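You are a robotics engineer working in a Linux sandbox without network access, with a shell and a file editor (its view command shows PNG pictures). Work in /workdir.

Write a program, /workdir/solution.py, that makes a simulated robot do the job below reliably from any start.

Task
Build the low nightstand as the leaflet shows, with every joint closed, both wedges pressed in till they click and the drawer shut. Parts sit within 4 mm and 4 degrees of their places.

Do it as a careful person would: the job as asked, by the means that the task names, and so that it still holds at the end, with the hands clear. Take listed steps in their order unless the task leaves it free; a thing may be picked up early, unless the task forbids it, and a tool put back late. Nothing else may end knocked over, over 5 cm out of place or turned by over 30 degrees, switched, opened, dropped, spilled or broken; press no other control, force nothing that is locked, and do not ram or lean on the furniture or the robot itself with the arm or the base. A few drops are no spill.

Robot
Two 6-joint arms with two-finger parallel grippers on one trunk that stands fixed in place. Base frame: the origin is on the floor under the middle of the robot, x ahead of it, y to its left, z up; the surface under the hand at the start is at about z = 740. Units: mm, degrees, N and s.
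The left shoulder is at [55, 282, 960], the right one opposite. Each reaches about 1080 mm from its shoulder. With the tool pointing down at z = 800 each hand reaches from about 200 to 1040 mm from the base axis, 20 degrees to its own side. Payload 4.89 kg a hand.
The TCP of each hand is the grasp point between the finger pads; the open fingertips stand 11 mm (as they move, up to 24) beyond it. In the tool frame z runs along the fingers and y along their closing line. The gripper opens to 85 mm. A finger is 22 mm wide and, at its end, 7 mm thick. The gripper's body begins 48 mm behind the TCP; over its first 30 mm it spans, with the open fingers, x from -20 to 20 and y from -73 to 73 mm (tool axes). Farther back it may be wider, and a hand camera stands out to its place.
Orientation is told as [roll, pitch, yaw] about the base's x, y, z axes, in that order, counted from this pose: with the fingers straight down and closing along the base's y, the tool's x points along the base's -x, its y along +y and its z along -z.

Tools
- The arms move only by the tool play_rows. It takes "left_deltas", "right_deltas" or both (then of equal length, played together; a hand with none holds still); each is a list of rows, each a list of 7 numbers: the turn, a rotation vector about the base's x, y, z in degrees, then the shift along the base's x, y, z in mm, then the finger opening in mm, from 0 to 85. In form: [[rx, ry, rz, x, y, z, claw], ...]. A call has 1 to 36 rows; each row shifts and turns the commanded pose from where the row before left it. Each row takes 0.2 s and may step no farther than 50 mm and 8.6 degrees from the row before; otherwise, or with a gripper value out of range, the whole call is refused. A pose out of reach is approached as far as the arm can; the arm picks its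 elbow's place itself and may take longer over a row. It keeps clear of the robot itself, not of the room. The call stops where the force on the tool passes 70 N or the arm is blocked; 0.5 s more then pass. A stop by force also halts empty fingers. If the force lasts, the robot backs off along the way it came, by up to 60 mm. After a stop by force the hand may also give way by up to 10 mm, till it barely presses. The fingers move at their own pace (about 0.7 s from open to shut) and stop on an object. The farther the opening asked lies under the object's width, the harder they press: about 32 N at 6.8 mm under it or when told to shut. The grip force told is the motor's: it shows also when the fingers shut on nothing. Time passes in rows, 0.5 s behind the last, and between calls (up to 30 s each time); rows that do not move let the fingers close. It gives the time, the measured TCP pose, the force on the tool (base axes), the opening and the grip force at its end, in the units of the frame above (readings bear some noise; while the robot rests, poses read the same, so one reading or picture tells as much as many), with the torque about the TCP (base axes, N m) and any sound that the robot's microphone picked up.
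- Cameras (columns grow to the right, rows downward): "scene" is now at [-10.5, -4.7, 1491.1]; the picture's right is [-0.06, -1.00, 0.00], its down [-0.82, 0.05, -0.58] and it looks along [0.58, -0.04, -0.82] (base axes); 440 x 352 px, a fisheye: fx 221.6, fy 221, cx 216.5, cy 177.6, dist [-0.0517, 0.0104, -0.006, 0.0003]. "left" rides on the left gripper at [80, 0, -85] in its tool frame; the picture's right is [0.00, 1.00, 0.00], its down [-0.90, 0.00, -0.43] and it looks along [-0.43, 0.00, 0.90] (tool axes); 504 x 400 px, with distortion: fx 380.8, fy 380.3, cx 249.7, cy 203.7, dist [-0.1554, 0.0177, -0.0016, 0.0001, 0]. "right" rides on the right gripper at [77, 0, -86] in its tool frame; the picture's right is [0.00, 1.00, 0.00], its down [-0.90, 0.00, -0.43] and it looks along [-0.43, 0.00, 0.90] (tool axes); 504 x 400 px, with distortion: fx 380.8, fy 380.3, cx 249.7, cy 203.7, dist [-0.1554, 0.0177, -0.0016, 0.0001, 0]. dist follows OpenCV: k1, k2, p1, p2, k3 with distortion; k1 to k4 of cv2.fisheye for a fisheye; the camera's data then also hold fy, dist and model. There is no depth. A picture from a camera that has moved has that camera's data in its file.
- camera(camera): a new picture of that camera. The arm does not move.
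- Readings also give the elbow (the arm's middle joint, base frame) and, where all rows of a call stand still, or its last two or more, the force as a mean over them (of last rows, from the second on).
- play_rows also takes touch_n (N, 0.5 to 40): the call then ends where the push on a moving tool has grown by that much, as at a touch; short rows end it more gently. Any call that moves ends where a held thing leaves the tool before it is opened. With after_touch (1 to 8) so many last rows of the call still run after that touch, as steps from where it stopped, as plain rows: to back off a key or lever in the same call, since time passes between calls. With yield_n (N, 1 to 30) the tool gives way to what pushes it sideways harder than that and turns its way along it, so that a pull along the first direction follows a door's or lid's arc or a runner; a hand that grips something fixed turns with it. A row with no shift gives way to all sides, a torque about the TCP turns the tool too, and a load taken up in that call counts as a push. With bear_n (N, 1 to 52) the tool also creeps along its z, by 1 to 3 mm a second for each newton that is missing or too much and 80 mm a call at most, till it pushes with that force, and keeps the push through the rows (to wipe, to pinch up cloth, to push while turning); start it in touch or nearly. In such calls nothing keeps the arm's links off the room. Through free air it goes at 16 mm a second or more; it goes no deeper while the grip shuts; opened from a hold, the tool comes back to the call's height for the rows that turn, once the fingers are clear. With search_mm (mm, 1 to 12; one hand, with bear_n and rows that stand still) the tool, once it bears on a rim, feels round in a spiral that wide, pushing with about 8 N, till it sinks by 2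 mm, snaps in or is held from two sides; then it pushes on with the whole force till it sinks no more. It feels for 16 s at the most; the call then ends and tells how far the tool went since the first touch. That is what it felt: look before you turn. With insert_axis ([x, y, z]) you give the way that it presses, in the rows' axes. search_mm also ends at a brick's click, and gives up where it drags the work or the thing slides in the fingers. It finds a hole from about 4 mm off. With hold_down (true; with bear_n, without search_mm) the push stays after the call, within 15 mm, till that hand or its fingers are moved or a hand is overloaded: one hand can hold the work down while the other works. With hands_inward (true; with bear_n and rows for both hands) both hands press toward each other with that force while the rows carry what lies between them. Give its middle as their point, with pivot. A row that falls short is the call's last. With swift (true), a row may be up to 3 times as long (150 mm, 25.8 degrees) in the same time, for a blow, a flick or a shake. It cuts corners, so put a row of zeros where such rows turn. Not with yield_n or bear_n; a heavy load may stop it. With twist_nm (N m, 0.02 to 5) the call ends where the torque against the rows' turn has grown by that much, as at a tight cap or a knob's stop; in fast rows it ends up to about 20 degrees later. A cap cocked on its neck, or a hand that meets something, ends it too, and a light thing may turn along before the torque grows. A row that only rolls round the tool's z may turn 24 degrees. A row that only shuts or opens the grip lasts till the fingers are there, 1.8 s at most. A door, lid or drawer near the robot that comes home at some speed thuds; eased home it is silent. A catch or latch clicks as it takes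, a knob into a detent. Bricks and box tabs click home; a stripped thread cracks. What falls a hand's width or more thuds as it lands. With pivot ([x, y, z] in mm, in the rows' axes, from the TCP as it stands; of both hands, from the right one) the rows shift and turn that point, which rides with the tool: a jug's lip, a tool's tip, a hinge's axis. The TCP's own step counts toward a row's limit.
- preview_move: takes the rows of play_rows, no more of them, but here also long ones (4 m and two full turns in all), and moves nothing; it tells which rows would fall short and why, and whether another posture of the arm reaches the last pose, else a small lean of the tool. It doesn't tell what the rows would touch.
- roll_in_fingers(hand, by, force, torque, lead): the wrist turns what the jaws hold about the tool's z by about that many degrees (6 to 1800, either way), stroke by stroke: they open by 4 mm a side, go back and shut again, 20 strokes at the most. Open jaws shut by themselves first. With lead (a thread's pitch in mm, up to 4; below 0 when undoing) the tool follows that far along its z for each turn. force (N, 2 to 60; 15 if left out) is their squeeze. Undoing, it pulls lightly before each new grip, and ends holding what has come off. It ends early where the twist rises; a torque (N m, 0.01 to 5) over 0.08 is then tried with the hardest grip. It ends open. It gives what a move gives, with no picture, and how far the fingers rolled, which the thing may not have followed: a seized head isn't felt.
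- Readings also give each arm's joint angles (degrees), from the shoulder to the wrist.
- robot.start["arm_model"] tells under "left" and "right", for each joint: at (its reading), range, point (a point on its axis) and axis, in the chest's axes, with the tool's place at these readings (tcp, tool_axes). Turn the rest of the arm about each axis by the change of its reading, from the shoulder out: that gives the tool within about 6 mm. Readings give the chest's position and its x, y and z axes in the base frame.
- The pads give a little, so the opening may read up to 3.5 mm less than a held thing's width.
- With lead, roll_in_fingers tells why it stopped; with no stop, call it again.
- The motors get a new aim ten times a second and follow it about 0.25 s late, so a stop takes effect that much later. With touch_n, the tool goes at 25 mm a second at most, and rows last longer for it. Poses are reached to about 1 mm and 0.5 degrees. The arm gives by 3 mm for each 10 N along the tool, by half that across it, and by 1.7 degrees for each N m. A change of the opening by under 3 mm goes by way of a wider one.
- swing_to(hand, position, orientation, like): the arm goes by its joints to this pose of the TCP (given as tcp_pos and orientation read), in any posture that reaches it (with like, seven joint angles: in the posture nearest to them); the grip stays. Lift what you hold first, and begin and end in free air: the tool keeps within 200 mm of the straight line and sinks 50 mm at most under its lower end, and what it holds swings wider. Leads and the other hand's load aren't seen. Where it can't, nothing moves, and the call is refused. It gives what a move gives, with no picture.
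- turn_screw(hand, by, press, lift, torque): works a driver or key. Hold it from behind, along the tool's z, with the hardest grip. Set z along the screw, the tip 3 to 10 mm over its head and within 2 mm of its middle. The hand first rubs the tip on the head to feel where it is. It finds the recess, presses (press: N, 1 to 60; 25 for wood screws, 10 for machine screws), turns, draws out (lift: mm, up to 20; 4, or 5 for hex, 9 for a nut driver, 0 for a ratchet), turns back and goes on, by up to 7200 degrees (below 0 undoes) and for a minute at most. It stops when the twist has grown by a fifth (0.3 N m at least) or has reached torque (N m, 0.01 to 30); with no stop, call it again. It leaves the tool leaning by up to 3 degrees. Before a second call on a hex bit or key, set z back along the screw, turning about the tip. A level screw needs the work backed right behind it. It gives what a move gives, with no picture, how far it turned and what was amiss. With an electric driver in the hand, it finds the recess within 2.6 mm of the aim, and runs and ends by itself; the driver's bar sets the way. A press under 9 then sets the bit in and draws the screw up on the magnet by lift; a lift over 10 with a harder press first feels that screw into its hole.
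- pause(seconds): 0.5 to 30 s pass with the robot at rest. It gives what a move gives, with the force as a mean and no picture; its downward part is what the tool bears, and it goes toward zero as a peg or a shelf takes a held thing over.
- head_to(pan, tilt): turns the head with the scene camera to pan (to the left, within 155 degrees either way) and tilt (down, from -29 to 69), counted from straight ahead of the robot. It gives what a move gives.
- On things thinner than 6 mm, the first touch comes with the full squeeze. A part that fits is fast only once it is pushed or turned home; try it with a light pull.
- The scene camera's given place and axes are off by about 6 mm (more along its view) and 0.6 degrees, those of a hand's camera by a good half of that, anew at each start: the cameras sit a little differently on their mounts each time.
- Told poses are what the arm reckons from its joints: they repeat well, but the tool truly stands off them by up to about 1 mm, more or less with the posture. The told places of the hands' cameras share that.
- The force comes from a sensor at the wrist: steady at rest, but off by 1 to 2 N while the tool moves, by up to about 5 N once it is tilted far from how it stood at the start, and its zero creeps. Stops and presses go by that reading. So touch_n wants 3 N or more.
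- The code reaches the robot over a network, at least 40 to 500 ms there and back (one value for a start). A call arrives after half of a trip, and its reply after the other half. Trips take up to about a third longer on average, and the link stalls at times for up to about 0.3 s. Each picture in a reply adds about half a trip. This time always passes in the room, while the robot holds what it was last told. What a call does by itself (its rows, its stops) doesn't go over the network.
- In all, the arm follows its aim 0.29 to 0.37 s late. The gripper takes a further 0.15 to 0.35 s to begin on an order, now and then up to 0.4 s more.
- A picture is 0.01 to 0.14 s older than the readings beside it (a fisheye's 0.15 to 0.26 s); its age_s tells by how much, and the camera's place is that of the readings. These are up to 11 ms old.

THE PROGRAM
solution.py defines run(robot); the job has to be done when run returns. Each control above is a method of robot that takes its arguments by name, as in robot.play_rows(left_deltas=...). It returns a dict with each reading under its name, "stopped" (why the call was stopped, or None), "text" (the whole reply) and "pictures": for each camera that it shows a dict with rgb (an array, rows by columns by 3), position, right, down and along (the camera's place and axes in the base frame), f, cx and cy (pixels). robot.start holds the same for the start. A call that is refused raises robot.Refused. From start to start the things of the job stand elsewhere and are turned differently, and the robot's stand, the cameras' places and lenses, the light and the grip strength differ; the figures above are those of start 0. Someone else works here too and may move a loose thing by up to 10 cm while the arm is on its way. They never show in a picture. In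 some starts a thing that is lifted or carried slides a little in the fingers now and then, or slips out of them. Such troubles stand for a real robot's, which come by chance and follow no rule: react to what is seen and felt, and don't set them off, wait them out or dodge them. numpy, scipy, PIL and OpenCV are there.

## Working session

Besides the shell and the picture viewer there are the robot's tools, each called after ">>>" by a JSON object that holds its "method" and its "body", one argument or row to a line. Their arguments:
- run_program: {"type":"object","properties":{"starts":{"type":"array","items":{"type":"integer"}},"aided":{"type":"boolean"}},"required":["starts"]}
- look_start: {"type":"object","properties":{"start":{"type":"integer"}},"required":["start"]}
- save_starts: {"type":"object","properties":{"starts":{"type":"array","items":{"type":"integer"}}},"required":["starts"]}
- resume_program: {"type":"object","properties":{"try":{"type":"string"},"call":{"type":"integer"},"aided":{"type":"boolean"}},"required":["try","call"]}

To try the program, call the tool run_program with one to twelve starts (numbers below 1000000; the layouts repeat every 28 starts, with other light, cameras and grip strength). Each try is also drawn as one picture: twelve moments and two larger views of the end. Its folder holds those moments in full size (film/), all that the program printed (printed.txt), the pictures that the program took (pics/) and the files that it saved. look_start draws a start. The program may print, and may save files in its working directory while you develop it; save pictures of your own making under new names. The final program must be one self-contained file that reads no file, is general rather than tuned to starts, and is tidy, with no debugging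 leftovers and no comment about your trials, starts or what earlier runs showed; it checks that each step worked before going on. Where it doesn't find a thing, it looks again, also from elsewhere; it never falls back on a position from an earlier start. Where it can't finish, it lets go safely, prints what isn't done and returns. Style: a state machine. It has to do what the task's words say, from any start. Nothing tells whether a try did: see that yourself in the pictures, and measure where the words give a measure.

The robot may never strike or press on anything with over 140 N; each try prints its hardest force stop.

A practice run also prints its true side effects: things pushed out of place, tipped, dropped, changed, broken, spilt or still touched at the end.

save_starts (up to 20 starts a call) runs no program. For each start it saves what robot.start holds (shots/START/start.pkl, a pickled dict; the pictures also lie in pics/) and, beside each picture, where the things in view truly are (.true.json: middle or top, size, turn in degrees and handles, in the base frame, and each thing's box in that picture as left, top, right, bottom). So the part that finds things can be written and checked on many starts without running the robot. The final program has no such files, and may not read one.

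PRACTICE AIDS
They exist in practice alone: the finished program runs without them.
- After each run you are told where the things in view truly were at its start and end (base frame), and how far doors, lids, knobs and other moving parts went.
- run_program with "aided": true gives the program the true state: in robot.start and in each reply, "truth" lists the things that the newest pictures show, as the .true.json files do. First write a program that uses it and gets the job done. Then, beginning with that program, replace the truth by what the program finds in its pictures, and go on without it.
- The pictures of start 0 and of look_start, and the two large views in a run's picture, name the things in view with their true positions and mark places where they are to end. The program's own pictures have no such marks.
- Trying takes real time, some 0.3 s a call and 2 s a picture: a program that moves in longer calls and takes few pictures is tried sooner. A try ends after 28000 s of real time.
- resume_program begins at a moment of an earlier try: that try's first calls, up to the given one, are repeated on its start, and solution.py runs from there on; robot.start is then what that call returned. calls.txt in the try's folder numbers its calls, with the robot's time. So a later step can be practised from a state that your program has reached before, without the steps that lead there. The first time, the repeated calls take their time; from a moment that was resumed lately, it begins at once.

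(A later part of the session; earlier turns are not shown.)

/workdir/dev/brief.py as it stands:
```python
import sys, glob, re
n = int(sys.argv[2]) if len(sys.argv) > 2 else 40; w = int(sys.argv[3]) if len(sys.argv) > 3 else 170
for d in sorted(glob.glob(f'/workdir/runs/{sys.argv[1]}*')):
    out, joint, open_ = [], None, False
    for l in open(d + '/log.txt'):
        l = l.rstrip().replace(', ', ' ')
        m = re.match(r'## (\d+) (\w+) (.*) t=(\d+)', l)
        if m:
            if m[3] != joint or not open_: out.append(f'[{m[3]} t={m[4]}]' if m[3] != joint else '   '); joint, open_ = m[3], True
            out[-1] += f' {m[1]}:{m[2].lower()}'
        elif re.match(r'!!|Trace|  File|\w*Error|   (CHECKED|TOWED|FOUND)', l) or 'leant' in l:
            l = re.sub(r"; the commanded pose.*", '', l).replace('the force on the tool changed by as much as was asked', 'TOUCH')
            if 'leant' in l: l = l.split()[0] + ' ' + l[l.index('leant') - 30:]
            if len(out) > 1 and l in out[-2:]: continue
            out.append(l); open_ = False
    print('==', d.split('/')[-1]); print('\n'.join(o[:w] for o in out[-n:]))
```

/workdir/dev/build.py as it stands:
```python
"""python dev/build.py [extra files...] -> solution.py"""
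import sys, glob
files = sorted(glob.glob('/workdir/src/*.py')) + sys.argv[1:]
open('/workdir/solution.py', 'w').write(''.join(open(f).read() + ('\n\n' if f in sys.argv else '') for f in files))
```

>>> {"method": "run_program", "body": {
  "starts": [1,2,4,5,6,7],
  "aided": true
}}

```text
start 1: the program ran to its end; ended at 1586 s after 545 calls; force stops 0; side effects: none; picture: runs/032_start1/film.png
truly, at the start (base frame, mm): nightstand base middle [962.0, -100.0, 759.0], turned -89.0 degrees; grooved post middle [910.0, -301.0, 755.0], turned -92.0 degrees; left side arm middle [780.0, -553.0, 765.0], turned 154.0 degrees; grooved post middle [917.0, -397.0, 755.0], turned -90.0 degrees; right side arm middle [944.0, -587.0, 765.0], turned 34.0 degrees; back board middle [900.0, 97.0, 791.0], turned 0.0 degrees; back board middle [900.0, 147.0, 791.0], turned 0.0 degrees; back board middle [900.0, 197.0, 791.0], turned 0.0 degrees; lugged top panel middle [900.0, 247.0, 861.0], turned 0.0 degrees; oak-fronted drawer box middle [897.0, 423.0, 790.0], turned -176.0 degrees; walnut wedge middle [753.0, -80.0, 765.0], turned -90.0 degrees; walnut wedge middle [753.0, -140.0, 765.0], turned -90.0 degrees
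truly, at the end (base frame, mm): nightstand base middle [813.0, -309.0, 759.0], turned -175.0 degrees; grooved post middle [690.0, -428.0, 910.0], turned 5.0 degrees; left side arm middle [938.0, -304.0, 1020.0], turned -175.0 degrees; grooved post middle [955.0, -405.0, 910.0], turned -175.0 degrees; right side arm middle [689.0, -325.0, 1020.0], turned -175.0 degrees; back board middle [823.0, -418.0, 823.0], turned -175.0 degrees; back board middle [823.0, -417.0, 913.0], turned -175.0 degrees; lugged top panel middle [813.0, -314.0, 1053.0], turned 5.0 degrees; oak-fronted drawer box middle [810.0, -287.0, 1023.0], turned -175.0 degrees; walnut wedge middle [955.0, -403.0, 1079.0], turned 5.0 degrees; walnut wedge middle [689.0, -425.0, 1079.0], turned 5.0 degrees
SET_DOWN: the right hand has no free way
The nightstand is built.
calls 545 t 1586.3 made 11

start 2: the program ran to its end; ended at 736 s after 268 calls; force stops 0; side effects: low board is still touched; picture: runs/032_start2/film.png
truly, at the start (base frame, mm): nightstand base middle [926.0, -108.0, 759.0], turned -80.0 degrees; grooved post middle [905.0, -315.0, 755.0], turned -89.0 degrees; left side arm middle [789.0, -572.0, 765.0], turned 156.0 degrees; grooved post middle [907.0, -379.0, 755.0], turned -90.0 degrees; right side arm middle [1094.0, -554.0, 765.0], turned 19.0 degrees; back board middle [900.0, 97.0, 791.0], turned 0.0 degrees; back board middle [900.0, 147.0, 791.0], turned 0.0 degrees; back board middle [900.0, 197.0, 791.0], turned 0.0 degrees; lugged top panel middle [900.0, 247.0, 861.0], turned 0.0 degrees; oak-fronted drawer box middle [918.0, 409.0, 790.0], turned 175.0 degrees; walnut wedge middle [753.0, -80.0, 765.0], turned -90.0 degrees; walnut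 wedge middle [753.0, -140.0, 765.0], turned -90.0 degrees
truly, at the end (base frame, mm): nightstand base middle [925.0, -216.0, 759.0], turned -121.0 degrees; grooved post middle [953.0, -387.0, 909.0], turned 59.0 degrees; left side arm middle [773.0, -641.0, 765.0], turned 156.0 degrees; grooved post middle [1088.0, -158.0, 909.0], turned -121.0 degrees; right side arm middle [1094.0, -554.0, 765.0], turned 19.0 degrees; back board middle [872.0, -207.0, 1023.0], turned 150.0 degrees; back board middle [900.0, 147.0, 791.0], turned 0.0 degrees; back board middle [900.0, 197.0, 791.0], turned 0.0 degrees; lugged top panel middle [900.0, 247.0, 861.0], turned 0.0 degrees; oak-fronted drawer box middle [918.0, 409.0, 790.0], turned 175.0 degrees; walnut wedge middle [753.0, -80.0, 765.0], turned -90.0 degrees; walnut wedge middle [753.0, -140.0, 765.0], turned -90.0 degrees
JOIN: the back board has shifted too far in the right hand
HAND_OVER: the back board is not where it was
HAND_OVER: the left hand did not get hold of the back board
HAND_OVER: the left hand did not get hold of the back board
HAND_OVER: the left hand has no free way
HAND_OVER: the back board is not where it was
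HAND_OVER: the back board is not where it was
calls 268 t 735.3 made 2

start 4: the program ran to its end; ended at 1575 s after 596 calls; force stops 0; side effects: none; picture: runs/032_start4/film.png
truly, at the start (base frame, mm): nightstand base middle [937.0, -112.0, 759.0], turned -86.0 degrees; grooved post middle [895.0, -312.0, 755.0], turned -91.0 degrees; left side arm middle [802.0, -547.0, 765.0], turned 164.0 degrees; grooved post middle [897.0, -376.0, 755.0], turned -89.0 degrees; right side arm middle [1025.0, -554.0, 765.0], turned 45.0 degrees; back board middle [900.0, 97.0, 791.0], turned 0.0 degrees; back board middle [900.0, 147.0, 791.0], turned 0.0 degrees; back board middle [900.0, 197.0, 791.0], turned 0.0 degrees; lugged top panel middle [900.0, 247.0, 861.0], turned 0.0 degrees; oak-fronted drawer box middle [961.0, 408.0, 790.0], turned -179.0 degrees; walnut wedge middle [753.0, -80.0, 765.0], turned -90.0 degrees; walnut wedge middle [753.0, -140.0, 765.0], turned -90.0 degrees
truly, at the end (base frame, mm): nightstand base middle [814.0, -309.0, 759.0], turned -175.0 degrees; grooved post middle [691.0, -428.0, 910.0], turned 5.0 degrees; left side arm middle [939.0, -302.0, 1020.0], turned -175.0 degrees; grooved post middle [957.0, -403.0, 910.0], turned -175.0 degrees; right side arm middle [690.0, -326.0, 1020.0], turned -175.0 degrees; back board middle [825.0, -417.0, 823.0], turned -175.0 degrees; back board middle [824.0, -416.0, 913.0], turned -175.0 degrees; back board middle [824.0, -415.0, 1002.0], turned 5.0 degrees; lugged top panel middle [815.0, -313.0, 1053.0], turned 5.0 degrees; oak-fronted drawer box middle [813.0, -286.0, 1023.0], turned -175.0 degrees
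PICK_UP: the post is not where it was
SET_DOWN: the right hand has no free way
JOIN: the back board has shifted too far in the right hand
The nightstand is built.
calls 596 t 1574.8 made 11

start 5: the program ran to its end; ended at 1285 s after 477 calls; force stops 0; side effects: low wedge is still touched; picture: runs/032_start5/film.png
truly, at the start (base frame, mm): nightstand base middle [926.0, -108.0, 759.0], turned -94.0 degrees; grooved post middle [880.0, -311.0, 755.0], turned -89.0 degrees; left side arm middle [793.0, -556.0, 765.0], turned 165.0 degrees; grooved post middle [892.0, -385.0, 755.0], turned -94.0 degrees; right side arm middle [1036.0, -569.0, 765.0], turned 19.0 degrees; back board middle [900.0, 97.0, 791.0], turned 0.0 degrees; back board middle [900.0, 147.0, 791.0], turned 0.0 degrees; back board middle [900.0, 197.0, 791.0], turned 0.0 degrees; lugged top panel middle [900.0, 247.0, 861.0], turned 0.0 degrees; oak-fronted drawer box middle [905.0, 421.0, 790.0], turned -177.0 degrees; walnut wedge middle [753.0, -80.0, 765.0], turned -90.0 degrees; walnut wedge middle [753.0, -140.0, 765.0], turned -90.0 degrees
truly, at the end (base frame, mm): nightstand base middle [814.0, -314.0, 759.0], turned -176.0 degrees; grooved post middle [688.0, -430.0, 910.0], turned 4.0 degrees; left side arm middle [939.0, -313.0, 1021.0], turned -176.0 degrees; grooved post middle [953.0, -414.0, 910.0], turned -176.0 degrees; right side arm middle [690.0, -328.0, 1021.0], turned -177.0 degrees; back board middle [820.0, -423.0, 823.0], turned -176.0 degrees; back board middle [821.0, -422.0, 913.0], turned 4.0 degrees; back board middle [821.0, -421.0, 1002.0], turned 4.0 degrees; lugged top panel middle [900.0, 247.0, 861.0], turned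 0.0 degrees; oak-fronted drawer box middle [905.0, 421.0, 790.0], turned -177.0 degrees; walnut wedge middle [953.0, -414.0, 1109.0], turned 4.0 degrees; leaflet middle [1249.0, -350.0, 873.0], turned -93.0 degrees
SET_DOWN: the right hand has no free way
JOIN: the back board is not where it was
JOIN: the back board has shifted too far in the right hand
HAND_OVER: the back board is not where it was
JOIN: the back board has shifted too far in the right hand
JOIN: the post is not where it was
PLAN: there is no way to get the wedge to its place
PLAN: there is no way to get the wedge to its place
PLAN: there is no way to get the wedge to its place
PLAN: there is no way to get the wedge to its place
PLAN: there is no way to get the wedge to its place
PLAN: there is no way to get the wedge to its place
calls 477 t 1284.7 made 7

start 6: the program ran to its end; ended at 1487 s after 522 calls; force stops 0; side effects: none; picture: runs/032_start6/film.png
truly, at the start (base frame, mm): nightstand base middle [927.0, -95.0, 759.0], turned -92.0 degrees; grooved post middle [892.0, -319.0, 755.0], turned -90.0 degrees; left side arm middle [807.0, -555.0, 765.0], turned 163.0 degrees; grooved post middle [912.0, -385.0, 755.0], turned -94.0 degrees; right side arm middle [1072.0, -564.0, 765.0], turned 10.0 degrees; back board middle [900.0, 97.0, 791.0], turned 0.0 degrees; back board middle [900.0, 147.0, 791.0], turned 0.0 degrees; back board middle [900.0, 197.0, 791.0], turned 0.0 degrees; lugged top panel middle [900.0, 247.0, 861.0], turned 0.0 degrees; oak-fronted drawer box middle [884.0, 418.0, 790.0], turned 180.0 degrees; walnut wedge middle [753.0, -80.0, 765.0], turned -90.0 degrees; walnut wedge middle [753.0, -140.0, 765.0], turned -90.0 degrees
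truly, at the end (base frame, mm): nightstand base middle [818.0, -313.0, 759.0], turned -175.0 degrees; grooved post middle [694.0, -432.0, 910.0], turned 5.0 degrees; left side arm middle [943.0, -308.0, 1020.0], turned -175.0 degrees; right side arm middle [693.0, -329.0, 1020.0], turned -175.0 degrees; back board middle [827.0, -422.0, 823.0], turned -175.0 degrees; back board middle [827.0, -421.0, 913.0], turned -175.0 degrees; lugged top panel middle [818.0, -318.0, 1053.0], turned 5.0 degrees; oak-fronted drawer box middle [816.0, -291.0, 1023.0], turned -175.0 degrees; walnut wedge middle [959.0, -407.0, 1079.0], turned 5.0 degrees; walnut wedge middle [693.0, -429.0, 1079.0], turned 5.0 degrees
SET_DOWN: the right hand has no free way
The nightstand is built.
calls 522 t 1487.3 made 11

start 7: the program ran to its end; ended at 694 s after 273 calls; force stops 0; side effects: low board is still touched; picture: runs/032_start7/film.png
truly, at the start (base frame, mm): nightstand base middle [934.0, -100.0, 759.0], turned -92.0 degrees; grooved post middle [921.0, -322.0, 755.0], turned -90.0 degrees; left side arm middle [796.0, -579.0, 765.0], turned 146.0 degrees; grooved post middle [889.0, -374.0, 755.0], turned -89.0 degrees; right side arm middle [996.0, -548.0, 765.0], turned 17.0 degrees; back board middle [900.0, 97.0, 791.0], turned 0.0 degrees; back board middle [900.0, 147.0, 791.0], turned 0.0 degrees; back board middle [900.0, 197.0, 791.0], turned 0.0 degrees; lugged top panel middle [900.0, 247.0, 861.0], turned 0.0 degrees; oak-fronted drawer box middle [940.0, 408.0, 790.0], turned 174.0 degrees; walnut wedge middle [753.0, -80.0, 765.0], turned -90.0 degrees; walnut wedge middle [753.0, -140.0, 765.0], turned -90.0 degrees
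truly, at the end (base frame, mm): nightstand base middle [804.0, -333.0, 759.0], turned 173.0 degrees; grooved post middle [659.0, -427.0, 909.0], turned -7.0 degrees; left side arm middle [763.0, -640.0, 765.0], turned 147.0 degrees; grooved post middle [924.0, -457.0, 909.0], turned 174.0 degrees; right side arm middle [1023.0, -550.0, 765.0], turned 15.0 degrees; back board middle [754.0, -424.0, 1079.0], turned -173.0 degrees; back board middle [900.0, 147.0, 791.0], turned 0.0 degrees; back board middle [900.0, 197.0, 791.0], turned 0.0 degrees; lugged top panel middle [900.0, 247.0, 861.0], turned 0.0 degrees; oak-fronted drawer box middle [940.0, 408.0, 790.0], turned 174.0 degrees; walnut wedge middle [753.0, -140.0, 765.0], turned -90.0 degrees
JOIN: the back board is not where it was
JOIN: the back board is not where it was
JOIN: the back board is not where it was
JOIN: the back board is not where it was
JOIN: the back board is not where it was
JOIN: the back board is not where it was
JOIN: the back board is not where it was
calls 273 t 693.6 made 2
```

```bash
cd /workdir; python dev/brief.py 032 60 150 | grep -v "CHECKED.*CHOOSE\|TOWED"
```

```text
== 032_start1
[None t=0] 0:survey
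[right post t=42] 26:pick_up 34:set_down 42:pick_up 50:join 77:check
[left side arm t=204] 84:slide
[left post t=229] 93:pick_up 101:set_down
!! TROUBLE 102 SET_DOWN the right hand has no free way
    102:find 102:set_down
[right side arm t=280] 109:slide
[left post t=306] 117:tow
    129:pick_up 137:hand_over 147:hand_over 157:join 176:check
[lowest back board t=499] 182:tow
    195:pick_up 204:hand_over 218:join 234:check
[middle back board t=688] 241:pick_up 250:hand_over 264:join 278:check
[top back board t=822] 284:pick_up 293:hand_over 307:join 321:check
[left side arm t=958] 327:pick_up 333:set_down 340:pick_up 346:join 357:check
[right side arm t=1058] 361:pick_up 367:set_down 374:pick_up 380:join 395:check
[left wedge t=1166] 401:pick_up 409:join 422:check
   CHECKED left wedge PRESS [[-0.3 -0.5 1.4]] [-4.3 -0.1  1.7 -0.5 -0.3 -0.1]
    428:press 434:check
[right wedge t=1281] 441:pick_up 449:join 463:check
   CHECKED right wedge PRESS [[0.9 -0.7 1.5]] [-3.3 -0.3  1.7 -0.7 -0.7 -0.8]
    468:press 474:check
[top panel t=1399] 481:pick_up 490:join 503:check
[drawer t=1473] 507:pick_up 513:join 526:check
   CHECKED drawer PRESS [[-23.6 -1.4 -0.2] [-24.6 -1.4 -0.3]] [-28.5  -2.4  -4.4  -0.   -1.2   0.3]
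    531:press 538:check
    544:leave
== 032_start2
[None t=0] 0:survey
[right post t=41] 26:pick_up 34:set_down 42:pick_up 48:join 61:check
[left side arm t=155] 67:slide
[left post t=175] 75:pick_up 83:set_down 93:tow
    106:pick_up 115:hand_over 127:hand_over 138:join 150:check
[lowest back board t=397] 155:tow
    167:tow
    178:tow
    189:pick_up 198:hand_over 209:join
!! TROUBLE 228 JOIN the back board has shifted too far in the right hand
    228:find 228:hand_over
!! TROUBLE 234 HAND_OVER the back board is not where it was
    234:find 234:hand_over
!! TROUBLE 242 HAND_OVER the left hand did not get hold of the back board
    244:find 244:hand_over
!! TROUBLE 250 HAND_OVER the left hand did not get hold of the back board
    251:find 251:hand_over
!! TROUBLE 256 HAND_OVER the left hand has no free way
    257:find 257:hand_over
!! TROUBLE 263 HAND_OVER the back board is not where it was
    263:find 263:hand_over
!! TROUBLE 268 HAND_OVER the back board is not where it was
== 032_start4
[None t=0] 0:survey
[right post t=37] 26:pick_up 34:set_down 42:pick_up 48:join 67:check
[left side arm t=161] 73:slide
[left post t=180] 81:pick_up
!! TROUBLE 83 PICK_UP the post is not where it was
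    83:find
   FOUND post [ 949. -390.  755.] mine-true [-0.2 -1.3 -0.0] tilt 90 1.2s
    89:find 89:pick_up 97:set_down
!! TROUBLE 98 SET_DOWN the right hand has no free way
    98:find 98:set_down 105:tow
    117:pick_up 125:hand_over 138:hand_over 148:join 160:check
[lowest back board t=423] 166:tow
    179:tow
    190:pick_up 199:hand_over 213:join 227:check
   CHECKED lowest back board PRESS [[0.7 2.3 2.2] [0.2 2.3 2.7]] [ 0.1  1.5  1.4  0.1 -0.4  0.1]
    233:press 240:check
[middle back board t=646] 245:pick_up 254:hand_over 266:join
!! TROUBLE 285 JOIN the back board has shifted too far in the right hand
    286:find 286:hand_over 299:hand_over 310:join 322:check
[top back board t=878] 328:pick_up 337:hand_over 352:join 373:check
[left side arm t=1011] 379:pick_up 385:set_down 392:pick_up 399:join 411:check
[right side arm t=1104] 415:slide 423:pick_up 429:set_down 436:pick_up 442:join 454:check
[left wedge t=1217] 460:pick_up 466:join 478:check
   CHECKED left wedge PRESS [[-0.0 -0.7 1.5]] [-3.9  0.7  1.7 -0.5 -0.6  0.1]
    484:press 490:check
[right wedge t=1301] 494:pick_up 501:join 514:check
   CHECKED right wedge PRESS [[-0.0 -0.9 1.6]] [-3.3  0.4  1.9 -0.5 -0.5 -0.1]
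    520:press 526:check
[top panel t=1405] 533:pick_up 542:join 552:check
[drawer t=1467] 556:pick_up 562:join 577:check
   CHECKED drawer PRESS [[-24.8 1.0 -0.1] [-23.5 1.0 -0.1]] [-28.6   2.1  -4.4   0.   -1.2  -0. ]
    582:press 589:check
    595:leave
== 032_start5
[None t=0] 0:survey
[right post t=38] 26:pick_up 34:set_down 42:pick_up 50:join 64:check
[left side arm t=159] 69:slide
[left post t=180] 77:pick_up 85:set_down
!! TROUBLE 86 SET_DOWN the right hand has no free way
    86:find 86:set_down 93:tow
    104:pick_up 112:hand_over 122:hand_over 131:join 142:check
[lowest back board t=384] 147:tow
    159:pick_up 166:hand_over 178:join
!! TROUBLE 183 JOIN the back board is not where it was
    184:find 184:join 203:check
[middle back board t=567] 210:pick_up 219:hand_over 233:join
!! TROUBLE 253 JOIN the back board has shifted too far in the right hand
    254:find 254:hand_over 268:hand_over 282:join 298:check
[top back board t=823] 304:pick_up 313:hand_over
!! TROUBLE 326 HAND_OVER the back board is not where it was
    326:find 326:join
!! TROUBLE 348 JOIN the back board has shifted too far in the right hand
    349:find 349:join 363:check
[left side arm t=1009] 370:pick_up 376:set_down 383:pick_up 389:join 402:check
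[right side arm t=1105] 406:slide 414:pick_up 420:set_down 427:pick_up 433:join 445:check
[left wedge t=1225] 451:pick_up 459:join
!! TROUBLE 466 JOIN the post is not where it was
    466:find
   FOUND base [ 839. -338.  759.] mine-true [25.1 -23.6 -0.0] tilt 0 1.1s
    477:find
!! TROUBLE 477 PLAN there is no way to get the wedge to its place
    477:find 477:find 477:find 477:find 477:find
== 032_start6
[None t=0] 0:survey
[right post t=40] 26:pick_up 34:set_down 42:pick_up 50:join 64:check
[left side arm t=168] 70:slide
[left post t=189] 78:pick_up 86:set_down
!! TROUBLE 87 SET_DOWN the right hand has no free way
    87:find 87:set_down 94:tow
    105:pick_up 113:hand_over 126:hand_over 141:join 153:check
[lowest back board t=446] 159:tow
    172:pick_up 181:hand_over 195:join 211:check
[middle back board t=631] 218:pick_up 227:hand_over 240:join 253:check
[top back board t=753] 259:pick_up 268:hand_over 280:join 291:check
[left side arm t=871] 297:pick_up 303:set_down 310:pick_up 316:join 328:check
[right side arm t=956] 332:slide 340:pick_up 346:set_down 353:pick_up 359:join 371:check
[left wedge t=1079] 377:pick_up 385:join 398:check
   CHECKED left wedge PRESS [[0.3 0.1 1.5]] [-3.1  1.4  1.3 -0.  -1.2  0.1]
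    404:press 410:check
[right wedge t=1179] 416:pick_up 425:join 438:check
   CHECKED right wedge PRESS [[-0.5 0.1 1.4]] [-3.4  0.9  1.5 -1.   0.2  1.1]
    442:press 448:check
[top panel t=1276] 452:pick_up 460:join 472:check
[drawer t=1356] 479:pick_up 488:join 501:check
   CHECKED drawer PRESS [[-25.4 -0.4 0.6] [-24.9 -0.4 0.5]] [-28.1   1.2  -4.7  -0.   -1.4  -0.1]
    507:press 515:check
    521:leave
== 032_start7
[None t=0] 0:survey
[right post t=39] 26:slide 34:pick_up 42:set_down 50:pick_up 56:join 72:check
[left side arm t=175] 78:slide
[left post t=194] 86:pick_up 94:set_down
[right side arm t=236] 102:slide
[left post t=256] 110:tow
    121:pick_up 129:hand_over 141:hand_over 154:join 174:check
[lowest back board t=448] 180:tow
    193:pick_up 202:hand_over 216:join
!! TROUBLE 237 JOIN the back board is not where it was
    238:find 238:join
!! TROUBLE 243 JOIN the back board is not where it was
    244:find 244:join
!! TROUBLE 249 JOIN the back board is not where it was
    250:find 250:join
!! TROUBLE 255 JOIN the back board is not where it was
    256:find 256:join
!! TROUBLE 261 JOIN the back board is not where it was
    262:find 262:join
!! TROUBLE 267 JOIN the back board is not where it was
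    268:find 268:join
!! TROUBLE 273 JOIN the back board is not where it was
```

```bash
cd /workdir; ls; wc -l src/*.py; ls runs | tail -12; cat dev/mk.sh; cat dev/main.py
```

```text
__pycache__
bak
dev
pics
runs
shots
solution.py
src
start0
   280 src/a_geometry.py
    96 src/a_kinematics.py
    59 src/b_parts.py
   399 src/c_vision.py
   279 src/d_motion.py
    32 src/e_bench.py
   229 src/f_finding.py
   116 src/g_grasps.py
   359 src/h_planning.py
   162 src/i_handling.py
   257 src/j_joints.py
   184 src/z_machine.py
  2452 total
028_start1
028_start2
028_start3
029_start0
030_start0
031_start0
032_start1
032_start2
032_start4
032_start5
032_start6
032_start7
#!/bin/bash
# mk.sh [run-prefix call] [extra python]: dev build, optionally resuming from the last state at that call
cd /workdir; : > /tmp/extra.py
if [ -n "$1" ] && [ "$1" != - ]; then f=$(ls -tr /workdir/runs/$1*/state_$(printf %04d $2)_${4:-}*.pkl | tail -1); echo "RESUME = '$f'" >> /tmp/extra.py; echo $f; fi
[ -n "$3" ] && echo "$3" >> /tmp/extra.py
python dev/build.py dev/hook.py dev/main.py /tmp/extra.py && python -m py_compile solution.py
import os
os.makedirs('ov', exist_ok=True)
def draw(v, things, all_things, sc=2, span=2):
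    im = cv2.resize(np.ascontiguousarray(v.rgb[:, :, ::-1]), None, fx=sc, fy=sc, interpolation=cv2.INTER_CUBIC)
    for t in things:
        m = EdgeMatch(v, t, all_things, span)
        for p, o, w in zip(m.pixels, m.offsets, m.weights):
            c = (255, 0, 0) if w < .2 else (0, 255, 0) if abs(o) < .7 else (0, 0, 255)
            cv2.circle(im, tuple(np.round(((p + .5) * sc - .5) * 16).astype(int)), 16, c, -1, cv2.LINE_AA, 4)
    return np.ascontiguousarray(im[::-1, ::-1])
def rel(a, b):
    d = inv(a) @ b
    return np.r_[d[:3, 3], turn_vector(d[:3, :3])].round(1)
def truth_of(thing):
    ts = [t for t in (ROBOT.truth or []) if thing.name.split()[-1] in t['name']]
    if not ts: return ''
    t = min(ts, key=lambda t: norm(np.array(t['centre']) - thing.middle))
    return f"mine-true {(thing.middle - t['centre']).round(1).tolist()} tilt {t['tilt']}"
_refit = refit
def refit(views, thing, spread, things, guesses=(), enough=1.0):
    before, pivot = thing.pose, pivot_of(thing)
    out = _refit(views, thing, spread, things, guesses, enough)
    log('   FIT', thing.name, len(views), 'n=%d share=%.2f' % out, 'moved', rel(pivot, thing.pose @ inv(before) @ pivot), truth_of(thing))
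    cv2.imwrite(f'ov/{ROBOT.n:04d}_{thing.name.split()[-1]}.jpg', np.hstack([draw(v, [thing], things) for v in views[-2:]]))
    return out
_confirm_all = confirm_all
def confirm_all(views, spreads):
    before = {t: (t.pose, pivot_of(t)) for t in spreads}; things = views[0].hand.bench.things
    try: _confirm_all(views, spreads)
    finally:
        for t, (p, v) in before.items():
            log('   ALL', t.name, len(views), 'n=%d share=%.2f' % support(views, [t], things), 'moved', rel(v, t.pose @ inv(p) @ v), truth_of(t))
        log('   view errors', [v.own_error.round(1).tolist()[:3] for v in views])
        cv2.imwrite(f'ov/{ROBOT.n:04d}_all.jpg', np.hstack([draw(v, list(spreads), things) for v in views]))
_look_into = look_into
def look_into(q, *a):
    d = q.doubt(); t0 = time.process_time(); views = _look_into(q, *a); log('   doubt %.2f -> %.2f with %d views, %.1fs' % (d, q.doubt(), len(views), time.process_time() - t0)); return views
_glide = Hand.glide
def glide(self, *a, **k):
    _glide(self, *a, **k)
    f = sys._getframe(1)
    if f.f_code.co_name == 'align': log('      align', f.f_locals['self'].error(self.load, f.f_locals['by']).round(2).tolist())
Hand.glide = glide
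_advance = Builder.advance
def advance(self):
    if self.state.name != 'PLAN':
        g = self.grasps
        if self.state.name not in ('PICK_UP', 'HAND_OVER'): self.grasps = None
        tr = self.troubles
        if self.state.name != 'RECOVER': self.troubles = [(s, Trouble(str(t))) for s, t in tr]
        if self.state.name not in ('PICK_UP', 'HAND_OVER', 'RECOVER'): save_state(ROBOT, self, self.state.name)
        self.grasps = g; self.troubles = tr
    s = self.state; t0 = time.process_time(); miss = list(self.missing)
    if s.name not in ('CHOOSE', 'PLAN', 'RECOVER'): log('##', ROBOT.n, s.name, self.joint and self.joint.name, 't=%.0f' % ROBOT.t)
    _advance(self)
    if self.state.name == 'RECOVER': log('!! TROUBLE', ROBOT.n, s.name, self.troubles[-1][1])
    if s.name == 'FIND' and miss and self.state.name != 'RECOVER': t = miss[0]; log('   FOUND', t.name, t.middle.round(), truth_of(t), '%.1fs' % (time.process_time() - t0))
    if s.name == 'SURVEY': log([h.mount_error for h in self.bench.hands], [(t.name, t.middle.round().tolist()) for t in self.bench.things])
    if s.name == 'CHECK' and self.joint.part: log('   CHECKED', self.joint.name, self.state.name, self.joint.error(self.joint.part).round(1).tolist(), rel(self.joint.seat, self.joint.part.local))
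    if s.name == 'TOW': log('   TOWED', pose_text(self.bench.base.pose))
    if s.name == 'PLAN' and self.state.name == 'SLIDE': log('   STEP SLIDE', self.step.part.name, self.step.by.round(), self.step.tool[:3, 2], '%.1fs' % (time.process_time() - t0))
    if s.name == 'PLAN' and self.state.name != 'RECOVER' and self.step is not None and hasattr(self.step, 'hold'):
        g = self.grasps; i = self.step.hold[1]
        log('   STEP', self.state.name, 'hand', self.step.hold[0], 'w', g.widths[i], 'cover %.2f' % g.covers[i], g.poses[i][:3, 3].round(), g.poses[i][:3, 2], 'station', None if self.step.station is None else place(self.step.station, self.part.shape.centroid).round(), self.step.taken, '%.1fs' % (time.process_time() - t0))
Builder.advance = advance
def run(robot):
    global ROBOT
    ROBOT = Proxy(robot)
    if RESUME:
        builder = load_state(ROBOT, RESUME)
        if 'left_tcp_pos' in robot.start:
            for h in builder.bench.hands: h.read(robot.start)
        patch(builder)
    else: builder = Builder(ROBOT)
    try:
        while builder.state is not State.END and not until(builder): builder.advance()
        after(builder)
    except Exception:
        log(traceback.format_exc()[-700:]); print('CRASH')
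    print('calls', ROBOT.n, 't', ROBOT.t, 'made', sum(j.closed for j in builder.joints))
RESUME = None
def patch(builder): upgrade(builder)
def until(builder): return False
def after(builder): pass
```

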